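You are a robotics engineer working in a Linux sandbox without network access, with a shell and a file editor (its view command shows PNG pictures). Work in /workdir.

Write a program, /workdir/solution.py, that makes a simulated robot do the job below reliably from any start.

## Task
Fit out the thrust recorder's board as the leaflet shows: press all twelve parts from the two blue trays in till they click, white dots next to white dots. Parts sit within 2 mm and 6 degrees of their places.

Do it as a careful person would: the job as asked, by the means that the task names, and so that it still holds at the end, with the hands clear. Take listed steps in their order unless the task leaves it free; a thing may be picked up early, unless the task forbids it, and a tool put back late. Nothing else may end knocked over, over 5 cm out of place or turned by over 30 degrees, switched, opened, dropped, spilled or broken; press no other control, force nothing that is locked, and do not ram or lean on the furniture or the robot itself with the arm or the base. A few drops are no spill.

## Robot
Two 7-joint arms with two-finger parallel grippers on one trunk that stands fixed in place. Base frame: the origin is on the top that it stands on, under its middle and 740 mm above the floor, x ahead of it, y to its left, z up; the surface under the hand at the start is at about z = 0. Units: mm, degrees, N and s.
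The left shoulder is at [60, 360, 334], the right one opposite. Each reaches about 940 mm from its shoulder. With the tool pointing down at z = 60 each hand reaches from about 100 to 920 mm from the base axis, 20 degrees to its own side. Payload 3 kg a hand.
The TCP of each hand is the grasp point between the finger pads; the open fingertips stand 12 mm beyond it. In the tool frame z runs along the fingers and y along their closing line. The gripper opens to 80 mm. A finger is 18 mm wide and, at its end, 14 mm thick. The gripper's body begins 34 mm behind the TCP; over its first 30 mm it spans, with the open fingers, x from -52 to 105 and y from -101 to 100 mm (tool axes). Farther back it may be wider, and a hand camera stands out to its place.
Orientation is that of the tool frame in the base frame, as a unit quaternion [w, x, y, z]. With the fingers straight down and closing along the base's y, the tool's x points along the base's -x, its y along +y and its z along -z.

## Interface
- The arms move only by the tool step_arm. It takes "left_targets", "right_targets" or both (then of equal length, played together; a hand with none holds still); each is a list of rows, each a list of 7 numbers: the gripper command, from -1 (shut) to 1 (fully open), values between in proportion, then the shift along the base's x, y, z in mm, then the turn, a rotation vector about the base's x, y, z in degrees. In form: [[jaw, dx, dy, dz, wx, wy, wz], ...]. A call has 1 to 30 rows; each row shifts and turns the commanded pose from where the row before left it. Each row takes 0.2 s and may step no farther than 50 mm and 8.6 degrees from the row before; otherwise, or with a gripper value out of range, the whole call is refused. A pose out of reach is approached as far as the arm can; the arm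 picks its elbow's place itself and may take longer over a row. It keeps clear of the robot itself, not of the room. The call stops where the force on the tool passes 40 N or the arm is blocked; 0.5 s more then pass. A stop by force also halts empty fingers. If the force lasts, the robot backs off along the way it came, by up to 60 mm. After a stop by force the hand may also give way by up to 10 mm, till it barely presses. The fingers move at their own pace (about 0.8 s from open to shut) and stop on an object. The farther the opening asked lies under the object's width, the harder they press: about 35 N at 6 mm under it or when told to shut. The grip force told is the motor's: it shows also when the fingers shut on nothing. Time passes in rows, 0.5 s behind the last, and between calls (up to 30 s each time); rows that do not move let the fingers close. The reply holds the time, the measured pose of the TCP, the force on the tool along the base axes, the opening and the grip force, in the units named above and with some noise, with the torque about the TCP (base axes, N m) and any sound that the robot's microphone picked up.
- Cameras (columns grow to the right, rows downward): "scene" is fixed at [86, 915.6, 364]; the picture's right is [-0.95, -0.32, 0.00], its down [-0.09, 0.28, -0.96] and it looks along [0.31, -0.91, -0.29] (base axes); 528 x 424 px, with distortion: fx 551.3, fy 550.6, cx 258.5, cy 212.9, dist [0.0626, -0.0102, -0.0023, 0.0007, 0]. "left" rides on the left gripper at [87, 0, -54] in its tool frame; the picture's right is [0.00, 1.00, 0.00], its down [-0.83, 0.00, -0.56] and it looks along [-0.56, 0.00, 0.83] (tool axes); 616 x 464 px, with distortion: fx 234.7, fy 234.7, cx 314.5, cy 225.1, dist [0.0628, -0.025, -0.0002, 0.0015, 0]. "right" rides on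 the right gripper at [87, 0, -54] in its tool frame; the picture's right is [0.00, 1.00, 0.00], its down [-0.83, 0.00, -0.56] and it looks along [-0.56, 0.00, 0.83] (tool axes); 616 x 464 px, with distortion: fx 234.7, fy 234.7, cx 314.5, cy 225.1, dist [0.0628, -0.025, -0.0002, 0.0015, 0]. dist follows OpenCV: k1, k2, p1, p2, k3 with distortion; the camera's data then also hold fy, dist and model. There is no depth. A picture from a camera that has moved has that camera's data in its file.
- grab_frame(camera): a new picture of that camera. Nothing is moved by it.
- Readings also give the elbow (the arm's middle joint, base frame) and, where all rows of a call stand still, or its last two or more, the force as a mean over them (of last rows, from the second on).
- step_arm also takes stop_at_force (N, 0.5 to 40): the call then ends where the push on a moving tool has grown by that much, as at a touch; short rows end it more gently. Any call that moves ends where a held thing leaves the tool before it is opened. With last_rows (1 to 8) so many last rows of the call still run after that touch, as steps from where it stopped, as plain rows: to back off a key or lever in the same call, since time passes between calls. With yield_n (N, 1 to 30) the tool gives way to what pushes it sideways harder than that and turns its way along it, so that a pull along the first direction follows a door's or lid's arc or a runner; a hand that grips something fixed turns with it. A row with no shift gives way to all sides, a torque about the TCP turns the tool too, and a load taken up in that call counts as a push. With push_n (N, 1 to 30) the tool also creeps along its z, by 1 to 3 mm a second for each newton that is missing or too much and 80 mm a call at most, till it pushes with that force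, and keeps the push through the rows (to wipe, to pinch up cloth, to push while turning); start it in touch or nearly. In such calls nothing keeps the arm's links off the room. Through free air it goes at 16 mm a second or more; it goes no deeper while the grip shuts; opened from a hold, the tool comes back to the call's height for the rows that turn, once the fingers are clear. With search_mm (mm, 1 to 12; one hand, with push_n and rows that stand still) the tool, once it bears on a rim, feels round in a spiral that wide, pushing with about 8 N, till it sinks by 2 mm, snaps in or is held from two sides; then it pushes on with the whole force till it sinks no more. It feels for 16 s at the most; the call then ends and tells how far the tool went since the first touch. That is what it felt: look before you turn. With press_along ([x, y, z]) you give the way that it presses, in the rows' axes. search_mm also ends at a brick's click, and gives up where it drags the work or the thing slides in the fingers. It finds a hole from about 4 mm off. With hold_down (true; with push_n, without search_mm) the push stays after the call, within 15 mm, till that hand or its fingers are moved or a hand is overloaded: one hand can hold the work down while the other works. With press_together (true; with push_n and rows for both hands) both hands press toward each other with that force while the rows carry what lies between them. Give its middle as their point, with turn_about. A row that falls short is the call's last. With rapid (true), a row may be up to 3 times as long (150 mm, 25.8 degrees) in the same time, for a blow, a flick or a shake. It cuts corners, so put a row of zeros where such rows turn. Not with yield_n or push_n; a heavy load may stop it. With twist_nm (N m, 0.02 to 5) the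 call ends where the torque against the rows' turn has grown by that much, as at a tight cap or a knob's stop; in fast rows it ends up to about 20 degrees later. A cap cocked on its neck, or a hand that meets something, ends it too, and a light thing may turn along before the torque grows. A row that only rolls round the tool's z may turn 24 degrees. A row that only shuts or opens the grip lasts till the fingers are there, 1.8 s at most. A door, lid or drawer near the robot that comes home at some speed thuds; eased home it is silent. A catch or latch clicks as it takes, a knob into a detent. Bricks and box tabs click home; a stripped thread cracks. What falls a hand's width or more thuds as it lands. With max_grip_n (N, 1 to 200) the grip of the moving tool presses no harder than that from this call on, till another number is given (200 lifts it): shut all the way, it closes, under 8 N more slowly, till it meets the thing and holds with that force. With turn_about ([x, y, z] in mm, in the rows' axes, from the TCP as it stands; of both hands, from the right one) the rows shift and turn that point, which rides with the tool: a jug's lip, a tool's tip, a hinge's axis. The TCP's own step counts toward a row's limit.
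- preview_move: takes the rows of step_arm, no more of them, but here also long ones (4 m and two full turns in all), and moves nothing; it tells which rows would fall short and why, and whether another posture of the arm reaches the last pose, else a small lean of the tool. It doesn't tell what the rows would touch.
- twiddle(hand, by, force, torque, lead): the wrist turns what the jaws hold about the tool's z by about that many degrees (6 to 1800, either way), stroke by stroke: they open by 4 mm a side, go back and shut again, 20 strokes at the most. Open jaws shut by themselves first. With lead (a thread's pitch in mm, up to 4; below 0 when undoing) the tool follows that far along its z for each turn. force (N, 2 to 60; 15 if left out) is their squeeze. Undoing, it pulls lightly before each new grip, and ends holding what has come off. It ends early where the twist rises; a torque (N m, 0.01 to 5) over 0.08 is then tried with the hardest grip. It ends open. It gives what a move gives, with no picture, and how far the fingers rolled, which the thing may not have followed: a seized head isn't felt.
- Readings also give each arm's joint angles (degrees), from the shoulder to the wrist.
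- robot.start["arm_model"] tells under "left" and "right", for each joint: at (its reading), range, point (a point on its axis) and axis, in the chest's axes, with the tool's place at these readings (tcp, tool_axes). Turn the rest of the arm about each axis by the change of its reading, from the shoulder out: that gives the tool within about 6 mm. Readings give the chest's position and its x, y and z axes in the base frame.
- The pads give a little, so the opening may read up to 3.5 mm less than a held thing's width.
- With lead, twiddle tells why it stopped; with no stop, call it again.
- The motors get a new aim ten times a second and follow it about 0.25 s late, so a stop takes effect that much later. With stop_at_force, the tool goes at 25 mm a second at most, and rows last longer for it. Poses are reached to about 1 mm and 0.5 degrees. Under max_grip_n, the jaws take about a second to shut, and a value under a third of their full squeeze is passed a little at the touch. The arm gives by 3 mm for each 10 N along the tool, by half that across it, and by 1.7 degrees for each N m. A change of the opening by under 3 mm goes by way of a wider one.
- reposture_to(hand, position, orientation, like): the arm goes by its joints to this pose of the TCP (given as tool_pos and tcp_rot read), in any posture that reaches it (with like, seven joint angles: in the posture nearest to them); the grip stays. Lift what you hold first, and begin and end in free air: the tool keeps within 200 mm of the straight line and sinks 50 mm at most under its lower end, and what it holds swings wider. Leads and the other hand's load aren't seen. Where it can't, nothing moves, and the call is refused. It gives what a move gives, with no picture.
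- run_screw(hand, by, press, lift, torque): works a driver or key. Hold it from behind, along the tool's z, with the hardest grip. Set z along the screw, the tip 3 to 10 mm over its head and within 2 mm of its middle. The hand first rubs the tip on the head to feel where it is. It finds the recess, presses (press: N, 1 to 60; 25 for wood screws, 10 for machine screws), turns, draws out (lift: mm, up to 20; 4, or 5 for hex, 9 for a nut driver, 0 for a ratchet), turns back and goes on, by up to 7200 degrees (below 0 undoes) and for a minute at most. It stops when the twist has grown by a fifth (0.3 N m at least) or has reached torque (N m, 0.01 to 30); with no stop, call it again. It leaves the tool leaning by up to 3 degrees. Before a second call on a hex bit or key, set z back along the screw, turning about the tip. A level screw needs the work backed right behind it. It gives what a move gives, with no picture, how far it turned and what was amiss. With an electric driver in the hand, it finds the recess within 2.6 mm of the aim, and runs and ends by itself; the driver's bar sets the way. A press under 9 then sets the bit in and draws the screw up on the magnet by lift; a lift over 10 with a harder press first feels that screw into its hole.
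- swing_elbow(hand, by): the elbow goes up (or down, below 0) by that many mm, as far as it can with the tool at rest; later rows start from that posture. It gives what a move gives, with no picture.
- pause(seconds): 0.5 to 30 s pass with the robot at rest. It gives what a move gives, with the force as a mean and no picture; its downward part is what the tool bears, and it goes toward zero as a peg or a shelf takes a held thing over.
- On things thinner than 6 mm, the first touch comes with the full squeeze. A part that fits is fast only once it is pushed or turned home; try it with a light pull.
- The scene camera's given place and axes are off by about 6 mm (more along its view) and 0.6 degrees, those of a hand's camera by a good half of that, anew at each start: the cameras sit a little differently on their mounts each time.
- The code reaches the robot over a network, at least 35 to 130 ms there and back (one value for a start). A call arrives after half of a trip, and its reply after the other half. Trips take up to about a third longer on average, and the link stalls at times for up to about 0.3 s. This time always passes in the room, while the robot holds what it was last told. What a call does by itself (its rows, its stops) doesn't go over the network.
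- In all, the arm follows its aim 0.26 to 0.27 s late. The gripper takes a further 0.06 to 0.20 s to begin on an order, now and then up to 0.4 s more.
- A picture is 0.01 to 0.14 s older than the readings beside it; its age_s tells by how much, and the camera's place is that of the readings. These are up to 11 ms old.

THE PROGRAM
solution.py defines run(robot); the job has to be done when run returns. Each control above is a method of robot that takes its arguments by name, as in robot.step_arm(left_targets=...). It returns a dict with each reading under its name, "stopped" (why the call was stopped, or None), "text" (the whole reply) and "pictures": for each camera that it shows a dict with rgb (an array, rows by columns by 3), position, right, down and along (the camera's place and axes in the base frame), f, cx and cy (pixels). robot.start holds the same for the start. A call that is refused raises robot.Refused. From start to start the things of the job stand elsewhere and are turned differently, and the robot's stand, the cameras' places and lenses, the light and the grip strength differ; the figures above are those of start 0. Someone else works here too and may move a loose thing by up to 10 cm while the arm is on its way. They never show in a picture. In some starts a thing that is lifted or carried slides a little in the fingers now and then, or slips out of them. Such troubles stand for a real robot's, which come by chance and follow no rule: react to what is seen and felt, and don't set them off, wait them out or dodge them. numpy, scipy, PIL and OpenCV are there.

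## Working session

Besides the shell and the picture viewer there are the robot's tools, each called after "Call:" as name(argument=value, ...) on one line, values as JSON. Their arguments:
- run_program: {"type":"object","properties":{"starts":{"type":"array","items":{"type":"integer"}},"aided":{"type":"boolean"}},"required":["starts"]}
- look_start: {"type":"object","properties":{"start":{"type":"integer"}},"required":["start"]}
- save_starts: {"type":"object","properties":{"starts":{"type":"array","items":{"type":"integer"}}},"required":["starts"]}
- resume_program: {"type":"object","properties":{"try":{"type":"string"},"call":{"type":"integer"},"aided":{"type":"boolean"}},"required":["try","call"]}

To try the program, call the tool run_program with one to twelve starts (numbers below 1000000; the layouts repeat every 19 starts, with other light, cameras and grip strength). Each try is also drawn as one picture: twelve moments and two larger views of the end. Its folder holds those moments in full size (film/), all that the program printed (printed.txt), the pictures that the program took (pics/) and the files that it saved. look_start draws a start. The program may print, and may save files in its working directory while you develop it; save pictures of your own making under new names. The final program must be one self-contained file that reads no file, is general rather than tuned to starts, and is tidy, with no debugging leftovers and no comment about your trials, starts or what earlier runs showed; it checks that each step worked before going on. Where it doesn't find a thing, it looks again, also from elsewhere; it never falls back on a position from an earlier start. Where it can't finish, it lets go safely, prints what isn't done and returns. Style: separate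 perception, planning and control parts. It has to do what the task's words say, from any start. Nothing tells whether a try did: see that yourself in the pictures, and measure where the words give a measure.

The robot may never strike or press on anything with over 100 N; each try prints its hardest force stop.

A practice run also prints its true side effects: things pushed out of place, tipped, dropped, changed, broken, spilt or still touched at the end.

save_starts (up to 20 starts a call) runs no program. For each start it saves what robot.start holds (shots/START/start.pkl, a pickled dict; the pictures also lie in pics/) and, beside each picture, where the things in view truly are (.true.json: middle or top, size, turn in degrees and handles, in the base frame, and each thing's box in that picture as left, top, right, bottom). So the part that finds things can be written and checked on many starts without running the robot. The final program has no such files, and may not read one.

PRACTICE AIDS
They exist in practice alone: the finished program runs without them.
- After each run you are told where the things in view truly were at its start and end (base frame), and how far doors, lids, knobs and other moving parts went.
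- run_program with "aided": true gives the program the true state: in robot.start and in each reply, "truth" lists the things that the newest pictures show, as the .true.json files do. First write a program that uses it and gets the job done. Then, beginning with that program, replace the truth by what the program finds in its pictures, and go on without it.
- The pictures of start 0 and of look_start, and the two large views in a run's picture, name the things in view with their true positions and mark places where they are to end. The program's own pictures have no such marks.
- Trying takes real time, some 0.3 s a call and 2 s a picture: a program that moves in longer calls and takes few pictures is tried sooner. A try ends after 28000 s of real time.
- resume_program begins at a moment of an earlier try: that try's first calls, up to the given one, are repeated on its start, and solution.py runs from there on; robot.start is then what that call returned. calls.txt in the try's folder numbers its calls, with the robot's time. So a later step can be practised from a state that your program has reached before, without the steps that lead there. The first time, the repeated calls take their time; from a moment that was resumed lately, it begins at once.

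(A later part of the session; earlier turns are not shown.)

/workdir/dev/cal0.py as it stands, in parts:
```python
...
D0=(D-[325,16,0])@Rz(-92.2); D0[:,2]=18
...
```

View /workdir/dev/v.png

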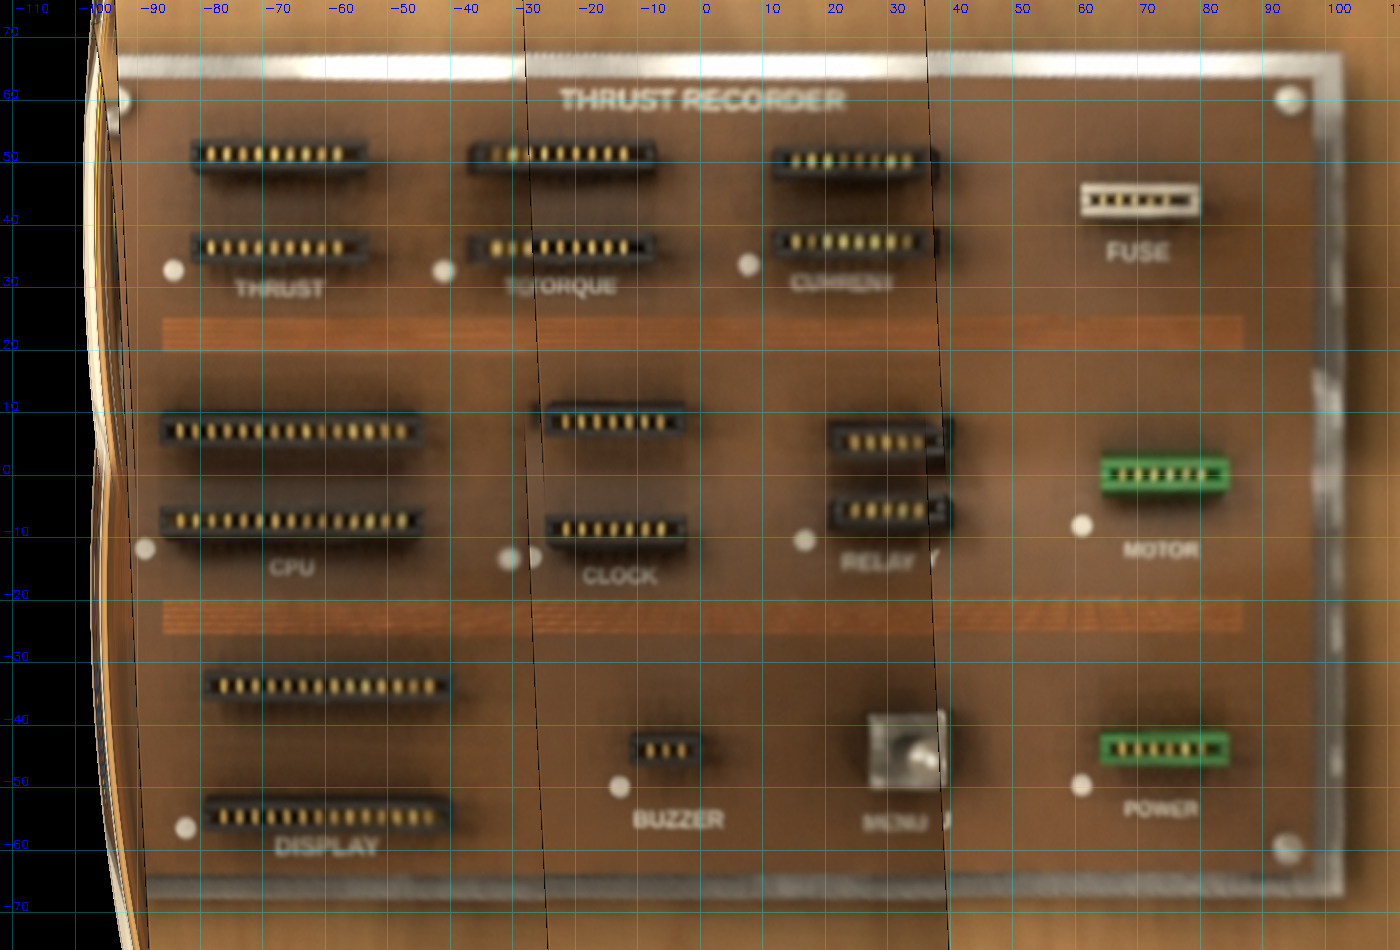

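```bash
mkdir -p /workdir/src; cd /workdir/src; cat > a_head.py <<'E'
"""Fits out the thrust recorder's board: finds the twelve parts, turns them pins-down and presses them in.

The file has four parts: knowledge of the things, perception, planning and control. Units are mm, degrees and N.
"""
import itertools

import cv2
import numpy as np
from scipy.spatial.transform import Rotation

# ======================================================================================================================
# Geometry
# ======================================================================================================================

X, Y, Z = np.eye(3)


def rot(vector):
    """Rotation matrix of a rotation vector in degrees."""
    return cv2.Rodrigues(np.radians(np.asarray(vector, float)))[0]


def rotvec(matrix):
    """Rotation vector, in degrees, of a rotation matrix."""
    return Rotation.from_matrix(matrix).as_rotvec(degrees=True)


def norm(vector):
    return float(np.linalg.norm(vector))


def unit(vector):
    return np.asarray(vector, float) / max(norm(vector), 1e-9)


def angle_between(a, b):
    return float(np.degrees(np.arccos(np.clip(unit(a) @ unit(b), -1, 1))))


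def heading(vector):
    """Direction of a vector as seen from above."""
    return float(np.degrees(np.arctan2(vector[1], vector[0])))


def wrap(angle):
    return (angle + 180) % 360 - 180


def skew(v):
    return np.array([[0, -v[2], v[1]], [v[2], 0, -v[0]], [-v[1], v[0], 0.]])


def least_turn(a, b):
    """The smallest rotation that takes direction a to direction b."""
    return rot(unit(np.cross(a, b)) * angle_between(a, b))


class Pose:
    """A rigid placement. `a @ b` chains two of them, `a(points)` maps points."""

    def __init__(self, p=(0, 0, 0), R=np.eye(3)):
        self.p, self.R = np.array(p, float), np.array(R, float)

    def __matmul__(self, other):
        return Pose(self(other.p), self.R @ other.R)

    def __call__(self, points):
        return np.asarray(points, float) @ self.R.T + self.p

    def inv(self):
        return Pose(-self.p @ self.R, self.R.T)

    def shifted(self, shift):
        return Pose(self.p + shift, self.R)

    def nudged(self, twist):
        """Shifted by twist[:3] and turned about its own origin by twist[3:], both in the outer axes."""
        return Pose(self.p + twist[:3], rot(twist[3:]) @ self.R)

    def twist_to(self, other):
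        return np.r_[other.p - self.p, rotvec(other.R @ self.R.T)]

    def at_height(self, z):
        return Pose([self.p[0], self.p[1], z], self.R)
E
cat > b_shape.py <<'E'


class Solid:
    """A convex piece of a shape. Each face is (corners, normal, shade); faces of one shade share their colour."""

    def __init__(self, material, faces):
        self.faces = [(np.array(c, float), np.array(n, float), (material, shade)) for c, n, shade in faces]
        corners = np.vstack([face[0] for face in self.faces])
        self.low, self.high = corners.min(0), corners.max(0)

    def mark(self, material, corners, normal):
        """Paints a flat patch on one of the faces."""
        self.faces.append((np.array(corners, float), np.array(normal, float), (material, 'mark')))
        return self


def rectangle(centre, a, b):
    return [np.add(centre, i * np.asarray(a) + j * np.asarray(b)) for i, j in ((-1, -1), (1, -1), (1, 1), (-1, 1))]


def circle(x, y, z, radius, count=12):
    turn = np.arange(count) * 2 * np.pi / count
    radius *= 1 + 3.3 / count ** 2
    return np.c_[x + radius * np.cos(turn), y + radius * np.sin(turn), np.full(count, float(z))]


def block(material, x, y, length, width, z0, z1, plain=False):
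    centre, half = np.array([x, y, (z0 + z1) / 2]), np.diag([length, width, z1 - z0]) / 2
    return Solid(material, [(rectangle(centre + sign * half[k], half[k - 1], half[k - 2]), sign * np.eye(3)[k],
                             '' if plain else '-+'[sign > 0] + 'xyz'[k]) for k in range(3) for sign in (-1, 1)])


def drum(material, x, y, radius, z0, z1, count=16):
    low, high = circle(x, y, z0, radius, count), circle(x, y, z1, radius, count)
    faces = [([low[k - 1], low[k], high[k], high[k - 1]], unit(low[k - 1] + low[k] - 2 * low.mean(0)), f'side{k // 2}')
             for k in range(count)]
    return Solid(material, faces + [(low, -Z, '-z'), (high, Z, '+z')])


class Shape:
    """A set of solids that can be drawn as a picture of shade numbers."""

    def __init__(self, solids):
        faces = [(k, *face) for k, solid in enumerate(solids) for face in solid.faces]
        self.shades = sorted({face[3] for face in faces})
        self.materials = [shade[0] for shade in self.shades]
        self.corners = np.vstack([face[1] for face in faces])
        ends = np.cumsum([len(face[1]) for face in faces])
        self.spans = list(zip(np.r_[0, ends[:-1]], ends))
        self.solid_of = np.array([face[0] for face in faces])
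        self.normals = np.array([face[2] for face in faces])
        self.offsets = np.array([face[1][0] @ face[2] for face in faces])
        self.shade_of = [self.shades.index(face[3]) + 1 for face in faces]
        self.low = np.array([solid.low for solid in solids])
        self.high = np.array([solid.high for solid in solids])
        self.bounds = np.array([self.low.min(0), self.high.max(0)])
        self.box = np.array(list(itertools.product(*self.bounds.T)))
        self.middle = self.bounds.mean(0)

    def faces_toward(self, eye):
        """The faces that an eye at this place sees from the front, the farthest first."""
        level = np.maximum(abs(self.low[:, 2] - eye[2]), abs(self.high[:, 2] - eye[2]))
        gap = np.linalg.norm(np.maximum(0, np.maximum(self.low - eye, eye - self.high))[:, :2], axis=1)
        rank = np.argsort(np.lexsort((-gap, -level.round(1))))
        front = np.flatnonzero(self.normals @ eye > self.offsets)
        return front[np.argsort(rank[self.solid_of[front]], kind='stable')]

    def draw(self, pixels, eye, size, fine=1):
        """Shade numbers (0 for nothing) on a canvas `fine` times as fine as the pixels that the corners fall on."""
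        canvas = np.zeros((size[0] * fine, size[1] * fine), np.uint8)
        points = np.round(((pixels + .5) * fine - .5) * 16).astype(np.int32)
        for face in self.faces_toward(eye):
            start, end = self.spans[face]
            cv2.fillConvexPoly(canvas, points[start:end], self.shade_of[face], cv2.LINE_8, 4)
        return canvas
E
cat > d_view.py <<'E'


# ======================================================================================================================
# Perception: pictures, and fitting shapes to them
# ======================================================================================================================

def blur(image, sigma):
    return cv2.GaussianBlur(image, (0, 0), sigma, borderType=cv2.BORDER_REPLICATE).reshape(image.shape)


def grow(mask, radius):
    kernel = cv2.getStructuringElement(cv2.MORPH_ELLIPSE, (2 * radius + 1, 2 * radius + 1))
    return cv2.dilate(mask.astype(np.uint8), kernel) > 0


def fill_in(image, known):
    """The image with its unknown pixels replaced by the nearby known ones."""
    weight = known.astype(np.float32)[..., None]
    both = np.concatenate([image * weight, weight], axis=2)
    size = (both.shape[1], both.shape[0])
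    wide = cv2.resize(blur(cv2.resize(both, None, fx=.25, fy=.25, interpolation=cv2.INTER_AREA), 2.), size)
    mix = blur(both, 1.5) + 3e-3 * wide + 1e-6 * both.mean((0, 1))
    return mix[..., :3] / np.maximum(mix[..., 3:], 1e-12)


class View:
    """A picture freed of lens distortion, with the pose of its camera. `clear` marks the pixels that may be used."""

    lens_maps = {}

    def __init__(self, picture, mount=Pose()):
        u, _, vt = np.linalg.svd(np.array([picture['right'], picture['down'], picture['along']], float).T)
        self.told = Pose(picture['position'], u @ vt)
        self.camera = self.told @ mount
        self.focal = np.array([picture['f'], picture.get('fy', picture['f'])])
        self.centre = np.array([picture['cx'], picture['cy']])
        self.size = picture['rgb'].shape[:2]
        lens = (*self.focal, *self.centre, *picture.get('dist', np.zeros(5)), *self.size)
        if lens not in self.lens_maps:
            matrix = np.array([[lens[0], 0, lens[2]], [0, lens[1], lens[3]], [0, 0, 1]])
            self.lens_maps[lens] = cv2.initUndistortRectifyMap(matrix, np.array(lens[4:9]), None, matrix,
                                                               self.size[::-1], cv2.CV_32FC1)
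        across, down = self.lens_maps[lens]
        self.rgb = cv2.remap(np.ascontiguousarray(picture['rgb']), across, down, cv2.INTER_CUBIC,
                             borderMode=cv2.BORDER_REPLICATE).astype(np.float32) / 255
        self.clear = (across > 1) & (across < self.size[1] - 2) & (down > 1) & (down < self.size[0] - 2)

    def depth(self, points):
        return (np.asarray(points, float) - self.camera.p) @ self.camera.R[:, 2]

    def project(self, points):
        local = (np.asarray(points, float) - self.camera.p) @ self.camera.R
        return local[..., :2] / np.maximum(local[..., 2:], 1.) * self.focal + self.centre

    def rays(self, pixels):
        """Directions through the pixels, scaled to a depth of one."""
        flat = (np.asarray(pixels, float) - self.centre) / self.focal
        return np.concatenate([flat, np.ones(flat.shape[:-1] + (1,))], axis=-1) @ self.camera.R.T

    def on_level(self, pixels, z):
        rays = self.rays(pixels)
        return self.camera.p + rays * ((z - self.camera.p[2]) / np.minimum(rays[..., 2:], -1e-3))

    def sees(self, points):
        """Which of the points fall on usable pixels."""
        u, v = np.moveaxis(np.round(self.project(points)).astype(int), -1, 0)
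        inside = (self.depth(points) > 20) & (u >= 0) & (u < self.size[1]) & (v >= 0) & (v < self.size[0])
        return inside & self.clear[np.clip(v, 0, self.size[0] - 1), np.clip(u, 0, self.size[1] - 1)]

    def outline(self, shape, pose):
        """The pixels that a shape covers."""
        mask = np.zeros(self.size, np.uint8)
        for low, high in zip(shape.low, shape.high):
            corners = pose(list(itertools.product(*zip(low, high))))
            corners = corners[self.depth(corners) > 5]
            if len(corners) > 2:
                pixels = np.clip(self.project(corners), -9000, 9000)
                cv2.fillConvexPoly(mask, cv2.convexHull(np.round(pixels).astype(np.int32)), 1)
        return mask > 0


class Patch:
    """The piece of a view round one shape. It compares the picture with a drawing of the shape at a given pose."""

    SOFTNESS = .85
    OUTLIER = .07

    def __init__(self, view, shape, pose, margin=12, hidden=None):
        self.view, self.shape = view, shape
        corners = pose(shape.box)
        pixels = view.project(corners)
        self.origin = np.maximum(np.floor(pixels.min(0)) - margin, 0).astype(int)
        end = np.minimum(np.ceil(pixels.max(0)) + margin, view.size[::-1]).astype(int)
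        self.usable = bool(view.depth(corners).min() > 20 and (end - self.origin).min() > margin + 4)
        if self.usable:
            self.window = np.s_[self.origin[1]:end[1], self.origin[0]:end[0]]
            self.image = view.rgb[self.window]
            self.clear = view.clear[self.window] & (True if hidden is None else ~hidden[self.window])
            self.size = self.clear.shape
            self.usable = self.clear.mean() > .15

    def draw(self, pose, fine=1):
        pixels = self.view.project(pose(self.shape.corners)) - self.origin
        return self.shape.draw(pixels, pose.inv()(self.view.camera.p), self.size, fine)

    def cover(self, pose, fine=4):
        """The shades that are in view, and for each how much of each pixel it covers."""
        canvas = self.draw(pose, fine)
        rows, columns = np.nonzero(canvas)
        numbers = canvas[rows, columns]
        shades = np.flatnonzero(np.bincount(numbers, minlength=1))
        cells = ((rows // fine) * self.size[1] + columns // fine) * len(shades) + np.searchsorted(shades, numbers)
        counts = np.bincount(cells, minlength=self.clear.size * len(shades))
        return shades - 1, counts.reshape(*self.size, len(shades)).astype(np.float32) / fine ** 2

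    def compare(self, pose, coarse=0., fine=4):
        """Paints the drawing in the colours that suit the picture best; gives what is left over and the edges."""
        shades, cover = self.cover(pose, fine)
        if not len(shades):
            return None
        behind = fill_in(self.image, self.clear & ~grow(cover.sum(2) > .2, 2 + int(coarse)))
        image = blur(self.image, coarse) if coarse else self.image
        cover = blur(cover, np.hypot(self.SOFTNESS, coarse))
        alpha = cover.sum(2)
        used = (alpha > .01) & ~grow(~self.clear, 1 + int(coarse))
        weights, own = cover[used], (image - (1 - alpha[..., None]) * behind)[used]
        mean = (weights.T @ image[used] + 1e-3) / (weights.sum(0)[:, None] + 2e-3)
        colours = np.linalg.solve(weights.T @ weights + .2 * np.eye(len(shades)), weights.T @ own + .2 * mean)
        painted = cover @ np.clip(colours, 0, 1).astype(np.float32)
        edges = [np.gradient(painted, axis=k)[used] - np.gradient(alpha, axis=k)[used][:, None] * behind[used]
                 for k in (1, 0)]
        return used, own - painted[used], edges

    def surface(self, pose, rays):
        """Roughly where rays meet the shape, or pass it: their first points on the boxes round its solids."""
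        eye, local = pose.inv()(self.view.camera.p), rays @ pose.R
        bulky = np.argsort(-np.prod(self.shape.high - self.shape.low, axis=1))[:4]
        steps = 1 / np.where(abs(local) < 1e-6, 1e-6, local)[:, None]
        one, two = (self.shape.low[bulky] - eye) * steps, (self.shape.high[bulky] - eye) * steps
        enter, leave = np.minimum(one, two).max(2), np.maximum(one, two).min(2)
        miss = np.maximum(enter - leave, 0)
        best = np.argmin(enter + 100 * miss, axis=1)
        depth = np.take_along_axis(enter - miss / 2, best[:, None], 1)
        span = self.view.depth(pose(self.shape.box))
        return self.view.camera.p + rays * np.clip(depth, span.min(), span.max())

    def equations(self, pose, coarse=0.):
        """Normal equations for the twist of the shape that would make the drawing match the picture better."""
        compared = self.compare(pose, coarse, 2 if coarse else 4)
        if compared is None:
            return np.zeros((6, 6)), np.zeros(6)
        used, rest, (du, dv) = compared
        sharp = (du ** 2 + dv ** 2).sum(1) > 1e-4 / (1 + coarse) ** 2
        rest, du, dv = rest[sharp], du[sharp], dv[sharp]
        pixels = np.argwhere(used)[sharp, ::-1] + self.origin
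        view = self.view
        points = self.surface(pose, view.rays(pixels))
        flat, axes = (pixels - view.centre) / view.focal, view.camera.R.T
        flows = [(axes[k] - flat[:, k:k + 1] * axes[2]) * (view.focal[k] / view.depth(points))[:, None] for k in (0, 1)]
        flows = [np.c_[flow, np.radians(np.cross(points - pose.p, flow))] for flow in flows]
        slopes = -(du[:, :, None] * flows[0][:, None] + dv[:, :, None] * flows[1][:, None])
        trust = 1 / np.sqrt(1 + (rest ** 2).sum(1) / self.OUTLIER ** 2) / .1 ** 2
        weighted = (slopes * trust[:, None, None]).reshape(-1, 6)
        return weighted.T @ slopes.reshape(-1, 6), weighted.T @ rest.ravel()


COARSE_TO_FINE = (2., 2., 2., 1., 1., 0., 0., 0., 0.)
FINE = (1., 0., 0., 0.)
FLAT = np.array([1, 1, 0, 0, 0, 1.])


def align(patches, pose, slack, steps=COARSE_TO_FINE, axes=np.eye(3)):
    """Moves a pose till its drawings match the patches. Slack is how far it may be off, along and about the axes."""
    frame = np.kron(np.eye(2), axes)
    stiffness = frame @ np.diag(1 / np.maximum(slack, 1e-3) ** 2) @ frame.T
    start = pose
    for coarse in steps:
        sums = [patch.equations(pose, coarse) for patch in patches if patch.usable]
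        matrix = stiffness + sum(s[0] for s in sums)
        step = np.linalg.solve(matrix, stiffness @ pose.twist_to(start) + sum(s[1] for s in sums))
        pose = pose.nudged(1.3 * step / max(1, norm(step[:3]) / 2, norm(step[3:]) / 8))
    return pose
E
cd ../dev; cat > lib.py <<'E'
import glob,pickle,os,sys,time,json
for _f in sorted(glob.glob('/workdir/src/[a-y]_*.py')): exec(compile(open(_f).read(),_f,'exec'))
np.set_printoptions(precision=2,suppress=True,linewidth=170)
def load(f): return pickle.load(open(f,'rb'))
def tile(ims,cols,out='/workdir/dev/v.png'):
    h=max(i.shape[0] for i in ims); w=max(i.shape[1] for i in ims)
    ims=[cv2.copyMakeBorder(i,0,h-i.shape[0],0,w-i.shape[1],0) for i in ims]
    while len(ims)%cols: ims.append(ims[0]*0)
    cv2.imwrite(out,np.vstack([np.hstack(ims[i:i+cols]) for i in range(0,len(ims),cols)]))
def overlay(patch,pose,px=220,text='',lines=True):
    im=np.clip(patch.image[...,::-1]*255,0,255).astype(np.uint8)
    im=cv2.resize(im,None,fx=4,fy=4,interpolation=cv2.INTER_CUBIC)
    if lines and pose is not None:
        c=patch.draw(pose,4); e=(c!=np.roll(c,1,0))|(c!=np.roll(c,1,1)); im[e]=(255,0,255)
    s=px/max(im.shape[:2]); im=np.ascontiguousarray(cv2.resize(im,None,fx=s,fy=s,interpolation=cv2.INTER_AREA)[::-1,::-1])
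    cv2.putText(im,text,(2,11),0,.38,(255,255,255),1); return im
E
cat > mfit.py <<'E'
from lib import *
C=load('cals.pkl')
def dot(s,x,y,z,r=1.6): return s.mark('white',circle(x,y,z,r),Z)
def pins(p,n,pitch,ys,top): return [block('gold',p.get('px',0)+(k-(n-1)/2)*pitch,y,.7,.7,0,top,True) for k in range(n) for y in ys]
def module(col,n,tops):
    def f(p):
        ys=(-p['row'],p['row'])
        s=pins(p,n,p['pitch'],ys,p['z0'])+[block('black',p.get('px',0),y,p['hl'],2.5,p['z0'],p['z1'],True) for y in ys]
        s.append(dot(block(col,0,0,p['L'],p['W'],p['z1'],p['z2']),p['dx'],p['dy'],p['z2'],p['dr']))
        for i,m in enumerate(tops): s.append(block(m,p[f'x{i}'],p[f'y{i}'],p[f'l{i}'],p[f'w{i}'],p['z2'],p[f'h{i}']))
        return Shape(s)
    return f
def mp(L,W,row,n,*tops):
    p=dict(L=L,W=W,row=row,pitch=2.54,hl=n*2.54,z0=5,z1=7.5,z2=9.1,dx=2.5-L/2,dy=2.5-W/2,dr=1.6,px=0)
    for i,t in enumerate(tops): p.update({f'x{i}':t[0],f'y{i}':0,f'l{i}':t[1],f'w{i}':t[2],f'h{i}':t[3]})
    return p
def relay(p): return Shape(pins(p,3,p['pitch'],(-p['row'],p['row']),p['z0'])+[dot(block('orange',0,0,p['L'],p['W'],p['z0'],p['z1']),p['dx'],p['dy'],p['z1'],p['dr']).mark('print',rectangle([p['tx'],p['ty'],p['z1']],X*p['tl'],Y*p['tw']),Z)])
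def buzzer(p): return Shape(pins(p,2,p['pitch'],(0,),p['z0'])+[dot(drum('black',0,0,p['r'],p['z0'],p['z1']),p['dx'],p['dy'],p['z1'],p['dr']).mark('grey',circle(0,0,p['z1'],p['hr']),Z)])
def plug(p):
    b=dot(block('green',0,0,p['L'],p['W'],p['z0'],p['z1']),p['dx'],p['dy'],p['z1'],p['dr'])
    for k in range(4):
        x=(k-1.5)*p['pitch']; b.mark('silver',circle(x,p['sy'],p['z1'],p['sr']),Z).mark('black',rectangle([x,-p['W']/2,p['hz']],X*p['hl'],Z*p['hh']),-Y)
    return Shape(pins(p,4,p['pitch'],(p['py'],),p['z0'])+[b])
def fuse(p): return Shape([block('silver',s*p['bx'],0,p['bl'],.8,0,p['z0'],True) for s in(-1,1)]+[block('yellow',0,0,p['L'],p['W'],p['z0'],p['z1']),block('yellow',0,0,p['L2'],p['W2'],p['z1'],p['z2'])])
def knob(p): return Shape([drum('silver',0,0,p['r'],0,p['z0']),drum('silver',0,0,p['r2'],p['z0'],p['z1'])])
M={'amplifier':(module('green',9,['black','tan']),mp(30,20,7.4,9,(0,10,5,10.8),(10,3,6,10.8))),
'current':(module('red',8,['black','silver']),mp(26,18,6.5,8,(2,10,8,12.6),(10,3,8,10.6))),
'processor':(module('blue',15,['silver','black','silver']),mp(44,19,7.2,15,(-18,8,8,13),(3,7,7,10.5),(14,5,5,11))),
'clock':(module('purple',7,['silver']),mp(24,22,8.5,7,(2,13,13,12.8))),
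'display':(module('teal',14,['black']),mp(42,26,10.5,14,(0,35,18,11))),
'relay':(relay,dict(L=19,W=15.5,z0=5,z1=20.5,pitch=6,row=5.5,dx=-6.8,dy=-5,dr=1.6,tx=2,ty=1,tl=4,tw=2)),
'buzzer':(buzzer,dict(r=7,z0=5,z1=15,pitch=6.5,dx=-3.2,dy=-3.2,dr=1.6,hr=1.2)),
'terminal':(plug,dict(L=21,W=12,z0=5,z1=20,pitch=5,py=0,dx=-8,dy=-3.6,dr=1.6,sy=1.5,sr=1.7,hz=10,hl=1.5,hh=2)),
'fuse':(fuse,dict(L=18.2,W=4.2,z0=5.5,z1=15,z2=17,L2=19,W2=5,bx=4.6,bl=5)),
'menu':(knob,dict(r=9,r2=8.3,z0=13.5,z1=15))}
def mount(x): return Pose(x[:3],rot(x[3:6]))
def cases(kind):
    out=[]
    for run in ('005_start1','006_start4','006_start16'):
        for j in (0,1):
            fs=sorted(glob.glob(f'../runs/{run}/{kind}{j}_*.pkl'))
            if len(fs)<2: continue
            ds=[load(f) for f in fs]
            h=min(('left','right'),key=lambda h:norm(np.array(ds[0]['last'][h+'_tool_pos'])-ds[0]['pic']['position']))
            vs=[View(d['pic'],mount(C[run,h])) for d in ds]
            for v in vs: v.clear[290:]=False
            ts=[t for t in ds[0]['truth'] if t['name'].split()[1]==kind]
            t=min(ts,key=lambda t:norm(vs[0].project(t['centre'])-[314,180]))
            out.append((run,vs,t))
    return out
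def cost(ps,pose): return sum(np.log1p((p.compare(pose)[1]**2).sum(1)/.07**2).sum() for p in ps)
def init(shape,vs,t):
    Rs=[rot(Z*t['yaw'])@rot(X*a) for a in ((0,) if t['tilt']<20 else (90,-90))]
    if t['name'].endswith('buzzer') and t['tilt']>20: Rs=[rot(Z*a)@rot(X*90)@rot(Z*b) for a in(0,180,10,190) for b in range(0,360,45)]
    best=[]
    for R in Rs:
        pose=Pose(np.array(t['centre'])-R@shape.middle,R)
        ps=[Patch(v,shape,pose) for v in vs]
        pose=align(ps,pose,np.array([3,3,1,2,2,6.]),COARSE_TO_FINE+FINE); best.append((cost(ps,pose),pose,ps))
    return min(best,key=lambda b:b[0])[1:]
if __name__=='__main__':
    ims=[]
    for kind,(f,p) in M.items():
        sh=f(p)
        for run,vs,t in cases(kind):
            t0=time.time(); pose,ps=init(sh,vs,t)
            print(kind,run,len(vs),pose(sh.middle),t['centre'],rotvec(pose.R),t['yaw'],round(time.time()-t0,2))
            if len(vs)>3 or kind=='buzzer': ims+=[overlay(q,pose,170) for q in ps[:3]]
    tile(ims,10)
E
python3 mfit.py
```

```text
amplifier 005_start1 5 [321.95 276.75   9.6 ] [323.0, 277.0, 9.0] [  -0.44    1.46 -118.92] -118.0 1.09
amplifier 005_start1 2 [ 450.45 -301.7     9.85] [450.0, -302.0, 9.0] [ -0.47   0.61 127.65] 127.0 0.44
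current 005_start1 6 [ 352.29 -406.56   10.11] [352.0, -407.0, 10.0] [  2.02   1.17 108.45] 108.0 1.09
processor 005_start1 4 [277.18 113.36  10.94] [278.0, 114.0, 10.0] [  -1.54    1.96 -103.36] -102.0 1.1
processor 006_start16 2 [254.97 331.98   9.63] [254.0, 330.0, 10.0] [ -6.62  11.33 -44.64] -45.0 0.69
clock 006_start4 6 [298.58 263.77  12.34] [298.0, 264.0, 12.0] [ -1.01  -0.29 -41.42] -43.0 1.22
display 006_start4 4 [432.2  218.87  10.45] [432.0, 220.0, 10.0] [ -1.43   0.13 -66.05] -65.0 1.38
display 006_start16 3 [257.28 262.87   8.21] [258.0, 263.0, 10.0] [ 18.27  36.48 150.85] 156.0 1.0
relay 006_start16 8 [270.69 -45.44  10.38] [271.0, -46.0, 10.0] [-0.46  0.08  6.6 ] 6.0 1.38
buzzer 005_start1 4 [460.97 288.04  12.16] [462.0, 286.0, 11.0] [94.52  6.   -7.25] -166.0 14.27
buzzer 006_start4 8 [380.17 172.54   8.28] [380.0, 173.0, 8.0] [ 5.32  7.38 58.61] 66.0 0.84
terminal 005_start1 6 [270.55  44.7    5.96] [271.0, 45.0, 6.0] [  23.57 -113.44 -114.22] -155.0 2.04
terminal 005_start1 4 [314.71 189.88  10.12] [316.0, 190.0, 10.0] [-87.64 -26.13  27.64] 34.0 1.41
fuse 006_start4 8 [ 397.35 -164.6     6.66] [398.0, -165.0, 6.0] [73.85 57.06 59.17] 75.0 2.11
fuse 006_start16 7 [184.89  33.19   8.67] [185.0, 33.0, 9.0] [  0.01  -0.77 -97.04] -97.0 0.68
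menu 005_start1 2 [ 275.31 -305.4     8.14] [275.0, -305.0, 12.0] [-7.41  2.32  2.54] -3.0 0.24
menu 006_start16 7 [ 375.37 -142.84   11.19] [375.0, -143.0, 12.0] [-0.48 -2.78 12.51] 23.0 0.97
```

View /workdir/dev/v.png

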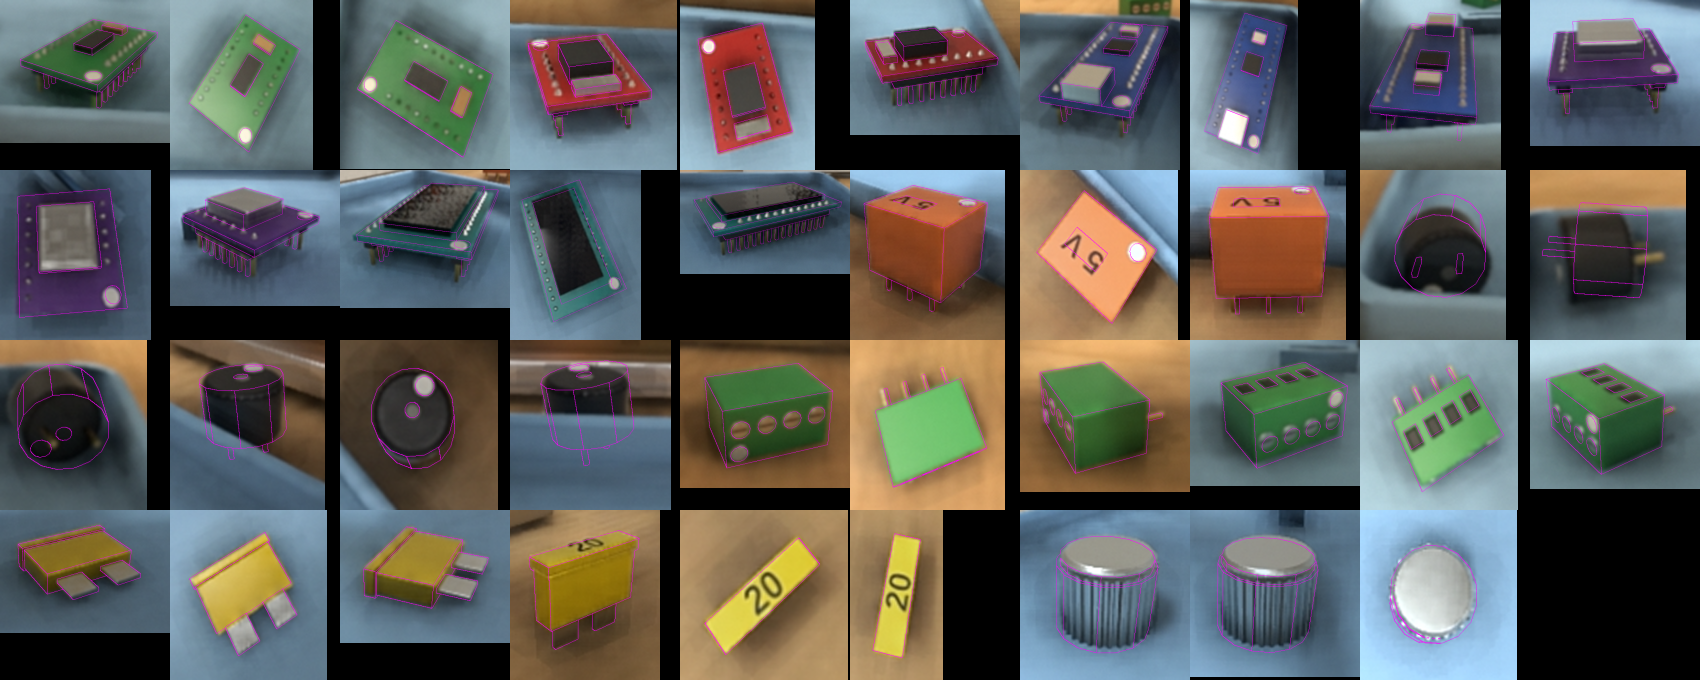

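```bash
cd /workdir/dev; cat > mfit2.py <<'E'
from mfit import *
def resid(patch,shape,pose,behind,used,wt=None):
    patch.shape=shape
    sh,cv=patch.cover(pose,6); cv=blur(cv,.85); al=cv.sum(2)
    W=cv[used]; own=(patch.image-(1-al[...,None])*behind)[used]
    mean=(W.T@patch.image[used]+1e-3)/(W.sum(0)[:,None]+2e-3)
    col=np.clip(np.linalg.solve(W.T@W+.2*np.eye(len(sh)),W.T@own+.2*mean),0,1)
    return own-W@col
def fitparams(f,p,items,free,its=8,sig=1.5,viewsig=.15):
    # items: list of [pose, patches, slack]
    p=dict(p); p0=dict(p); offs=[[np.zeros(3) for q in it[1]] for it in items]
    for it in range(its):
        sh=f(p); dsh=[(f({**p,k:p[k]+.15}),f({**p,k:p[k]-.15})) for k in free]
        n=len(free)+6*len(items)+3*sum(len(i[1]) for i in items); H=np.zeros((n,n)); g=np.zeros(n); o=len(free)+6*len(items)
        for i,k in enumerate(free): H[i,i]+=1/sig**2; g[i]+=(p0[k]-p[k])/sig**2
        for a,(pose,ps,slack) in enumerate(items):
            ia=len(free)+6*a+np.arange(6); H[ia,ia]+=1/slack**2
            for b,q in enumerate(ps):
                P=pose.shifted(offs[a][b]); q.shape=sh
                m=q.cover(P)[1].sum(2)>.2; behind=fill_in(q.image,q.clear&~grow(m,2)); used=grow(m,3)&~grow(~q.clear,1)
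                r=resid(q,sh,P,behind,used); w=np.repeat(1/(1+(r**2).sum(1)/.08**2)/.1**2,3)
                J=[(resid(q,s1,P,behind,used)-resid(q,s2,P,behind,used)).ravel()/.3 for s1,s2 in dsh]
                for k in range(6):
                    d=np.eye(6)[k]*(.15 if k<3 else .7); J.append((resid(q,sh,P.nudged(d),behind,used)-resid(q,sh,P.nudged(-d),behind,used)).ravel()/(2*d[k]))
                J=np.array(J+J[-6:-3]); idx=np.r_[np.arange(len(free)),ia,o+np.arange(3)]
                H[np.ix_(idx,idx)]+=(J*w)@J.T; g[idx]-=(J*w)@r.ravel()
                io=o+np.arange(3); H[io,io]+=1/viewsig**2*30; g[io]-=offs[a][b]/viewsig**2*30; o+=3; q.shape=sh
        x=np.linalg.solve(H,g)*1.3; o=len(free)+6*len(items)
        for i,k in enumerate(free): p[k]+=np.clip(x[i],-.5,.5)
        for a,item in enumerate(items):
            item[0]=item[0].nudged(x[len(free)+6*a:][:6])
            for b in range(len(item[1])): offs[a][b]+=x[o:o+3]; o+=3
    return p
if __name__=='__main__':
  ims=[]; out={}
  for kind,(f,p) in M.items():
    sh=f(p); items=[]
    for run,vs,t in cases(kind):
        if len(vs)<4 or (kind=='buzzer' and t['tilt']): continue
        if kind=='buzzer': vs=[vs[i] for i in range(len(vs)) if vs[i].camera.p[2]>80 or vs[i].camera.p[0]<330]
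        pose,ps=init(sh,vs,t)
        if t['tilt']<20: pose=Pose(pose.p,rot(Z*heading(pose.R[:,0])))
        items.append([pose,ps,np.array([3,3,3,.001,.001,3]) if t['tilt']==0 else np.ones(6)*3])
    fixed={'z0','px'} if 'hl' in p and 'z2' in p else {'z0'}
    q=fitparams(f,p,items,[k for k in p if k not in fixed and not (k[0]=='y' and len(k)==2)]); out[kind]=q
    print(kind,{k:round(float(v),2) for k,v in q.items()},[i[0].p for i in items],flush=True)
  pickle.dump(out,open('parts_fit.pkl','wb'))
E
cat > bfit.py <<'E'
from mfit2 import *
def sock(col,rows,hasdot=True):
    def f(p):
        s=[]
        for sg in ((-1,1) if rows==2 else (0,)):
            y=p['y']+sg*p.get('row',0)
            s.append(block(col,p['x'],y,p['L'],p['W'],18,p['top']).mark('gold',rectangle([p['x'],y,p['top']],X*(p['L']/2-p['e']),Y*p['sw']),Z))
        if hasdot: s.append(Solid('white',[(circle(p['dx'],p['dy'],18,p['dr']),Z,'mark')]))
        return Shape(s)
    return f
from cal0 import D0
S={}
for (n,x,y,L,row,col),j in zip([('thrust',-67.5,44,27.5,7.3,'black'),('torque',-21.3,44,27.5,7.3,'black'),('current',24,44,24.5,6.5,'black'),('cpu',-65.5,0,42,7.2,'black'),('clock',-13.5,0,22.5,8.5,'black'),('relay',30,0,18,5.5,'black'),('motor',74.3,0,20.5,0,'green'),('display',-59.5,-44,40,10.5,'black'),('buzzer',-5.7,-44,11.5,0,'black'),('power',74.3,-44,20.5,0,'green'),('fuse',70.5,44,19,0,'white')],range(11)):
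    p=dict(x=x,y=y,L=L,W=5,top=24.5,e=2,sw=1)
    if row: p['row']=row
    if j<10: p.update(dx=D0[j,0],dy=D0[j,1],dr=1.8)
    S[n]=(sock(col,2 if row else 1,j<10),p)
S['menu']=(lambda p:Shape([block('silver',p['x'],p['y'],p['L'],p['L'],18,p['top']),drum('silver',p['x'],p['y'],p['r'],p['top'],p['h'],12),drum('silver',p['x'],p['y'],p['r2'],p['h'],p['h2'],12)]),dict(x=33,y=-44,L=12,top=24.5,r=3,h=34.5,r2=2,h2=36))
views=[]
for run,h in C:
    x=C[run,h]
    fs=sorted(glob.glob(f'../runs/{run}/bd_*.pkl')) if h=='left' else []
    fs+=sorted(glob.glob(f'../runs/{run}/cal_{h}_*.pkl'))[::2]
    for fn in fs:
        v=View(load(fn)['pic'],mount(x)); v.clear[290:]=False
        pose=Pose([x[6],x[7],0],rot(Z*x[8])); views.append([v,pose])
out={n:p for n,(f,p) in S.items()}
for rep in range(2):
    shapes={n:S[n][0](out[n]) for n in S}
    for it in views:
        v,pose=it; ps=[Patch(v,s,pose,8) for s in shapes.values()]
        it[1]=align(ps,pose,np.array([.7,.7,.5,.2,.2,.3]),FINE)
    for n,(f,p) in S.items():
        items=[]
        for v,pose in views:
            hid=np.zeros(v.size,bool)
            for m in S:
                if m!=n: hid|=v.outline(shapes[m],pose)
            q=Patch(v,shapes[n],pose,8,grow(hid,1))
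            if q.usable and v.sees(pose(shapes[n].box)).all() and abs(v.project(pose(shapes[n].middle))[0]-314)<230: items.append([pose,[q],np.full(6,1e-3)])
        items=sorted(items,key=lambda i:-i[1][0].clear.size)[:12]
        out[n]=fitparams(f,out[n],items,list(p),its=4,viewsig=.03)
        if rep: print(n,len(items),{k:round(float(v),2) for k,v in out[n].items()},flush=True)
E
export OMP_NUM_THREADS=1 OPENBLAS_NUM_THREADS=1; (time python3 mfit2.py > mfit2.log 2>&1 &  time python3 bfit.py > bfit.log 2>&1; wait) 2>&1 | grep real; cat mfit2.log bfit.log | tr -d "'"
```

```text
real	3m44.925s
real	5m0.480s
amplifier {L: 30.06, W: 19.65, row: 7.75, pitch: 2.7, hl: 23.59, z0: 5.0, z1: 7.14, z2: 8.67, dx: -12.68, dy: -7.52, dr: 1.77, px: 0.0, x0: 0.12, y0: 0.0, l0: 10.1, w0: 5.16, h0: 10.31, x1: 9.89, y1: 0.0, l1: 3.14, w1: 6.05, h1: 10.2} [array([321.96, 276.58,   4.75])]
current {L: 26.09, W: 17.96, row: 6.65, pitch: 2.41, hl: 21.32, z0: 5.0, z1: 7.96, z2: 9.25, dx: -10.62, dy: -6.73, dr: 1.74, px: 0.0, x0: 2.04, y0: 0.0, l0: 10.58, w0: 8.34, h0: 12.78, x1: 10.05, y1: 0.0, l1: 3.1, w1: 8.02, h1: 11.11} [array([ 352.29, -406.57,    3.56])]
processor {L: 43.56, W: 18.87, row: 7.2, pitch: 1.88, hl: 39.4, z0: 5.0, z1: 7.04, z2: 8.91, dx: -19.57, dy: -7.74, dr: 1.72, px: 0.0, x0: -17.65, y0: 0.0, l0: 8.12, w0: 7.65, h0: 12.61, x1: 2.79, y1: 0.0, l1: 6.92, w1: 7.12, h1: 10.14, x2: 12.79, y2: 0.0, l2: 4.02, w2: 5.01, h2: 10.91} [array([277.3 , 113.22,   4.64])]
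clock {L: 23.63, W: 21.81, row: 8.49, pitch: 3.01, hl: 19.66, z0: 5.0, z1: 7.5, z2: 8.95, dx: -9.28, dy: -8.78, dr: 1.73, px: 0.0, x0: 1.92, y0: 0.0, l0: 13.2, w0: 11.73, h0: 12.26} [array([298.63, 263.75,   6.36])]
display {L: 40.09, W: 24.37, row: 11.31, pitch: 2.21, hl: 35.18, z0: 5.0, z1: 6.7, z2: 8.54, dx: -17.93, dy: -10.06, dr: 1.74, px: 0.0, x0: 1.47, y0: 0.0, l0: 33.09, w0: 15.71, h0: 10.76} [array([432.07, 219.6 ,   5.1 ])]
relay {L: 18.72, W: 15.33, z0: 5.0, z1: 19.32, pitch: 6.29, row: 5.74, dx: -6.39, dy: -4.84, dr: 1.66, tx: 1.87, ty: 1.46, tl: 3.91, tw: 1.22} [array([270.55, -45.39,   1.36])]
buzzer {r: 6.73, z0: 5.0, z1: 14.46, pitch: 5.9, dx: -3.63, dy: -2.89, dr: 1.64, hr: 1.11} [array([380.78, 172.35,   0.36])]
terminal {L: 20.69, W: 11.42, z0: 5.0, z1: 19.69, pitch: 5.14, py: 0.02, dx: -8.08, dy: -3.56, dr: 1.81, sy: 1.38, sr: 1.91, hz: 10.91, hl: 1.56, hh: 2.18} [array([274.66,  35.75,   6.29]), array([320.33, 181.48,  10.44])]
fuse {L: 18.24, W: 3.45, z0: 5.5, z1: 15.38, z2: 17.2, L2: 19.0, W2: 5.02, bx: 4.68, bl: 4.62} [array([ 388.96, -162.36,    6.52]), array([184.8 ,  33.25,  -0.04])]
menu {r: 8.45, r2: 8.29, z0: 13.5, z1: 14.89} [array([ 375.15, -142.99,    3.95])]
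thrust 12 {x: -67.6, y: 43.93, L: 28.34, W: 4.73, top: 24.57, e: 2.65, sw: 0.99, row: 7.5, dx: -85.69, dy: 33.09, dr: 1.71}
torque 12 {x: -21.72, y: 43.84, L: 28.3, W: 4.85, top: 24.58, e: 3.11, sw: 1.19, row: 7.56, dx: -39.66, dy: 33.0, dr: 1.75}
current 12 {x: 24.28, y: 43.87, L: 24.38, W: 4.76, top: 24.43, e: 2.51, sw: 1.07, row: 6.54, dx: 8.28, dy: 33.96, dr: 1.74}
cpu 12 {x: -65.67, y: 0.02, L: 42.59, W: 4.75, top: 24.31, e: 2.43, sw: 1.03, row: 7.03, dx: -90.74, dy: -10.46, dr: 1.73}
clock 12 {x: -13.74, y: -0.11, L: 22.38, W: 4.81, top: 24.19, e: 2.7, sw: 1.19, row: 8.56, dx: -28.71, dy: -12.05, dr: 1.72}
relay 12 {x: 30.16, y: -0.1, L: 17.42, W: 4.85, top: 24.52, e: 2.69, sw: 0.97, row: 5.29, dx: 17.73, dy: -8.97, dr: 1.7}
motor 12 {x: 74.37, y: -0.05, L: 20.3, W: 4.92, top: 24.53, e: 1.01, sw: 0.93, dx: 60.83, dy: -7.09, dr: 1.76}
display 12 {x: -59.75, y: -44.2, L: 40.61, W: 5.13, top: 24.23, e: 2.72, sw: 1.0, row: 10.54, dx: -83.8, dy: -58.02, dr: 1.75}
buzzer 12 {x: -5.75, y: -44.08, L: 11.48, W: 4.86, top: 24.46, e: 2.48, sw: 1.05, dx: -13.79, dy: -51.16, dr: 1.75}
power 12 {x: 74.39, y: -44.17, L: 20.42, W: 4.88, top: 24.47, e: 1.16, sw: 0.95, dx: 60.86, dy: -51.26, dr: 1.73}
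fuse 12 {x: 70.32, y: 44.01, L: 18.92, W: 4.98, top: 24.55, e: 1.41, sw: 0.87}
menu 12 {x: 33.3, y: -44.12, L: 12.1, top: 24.34, r: 3.09, h: 34.22, r2: 1.64, h2: 34.04}
```

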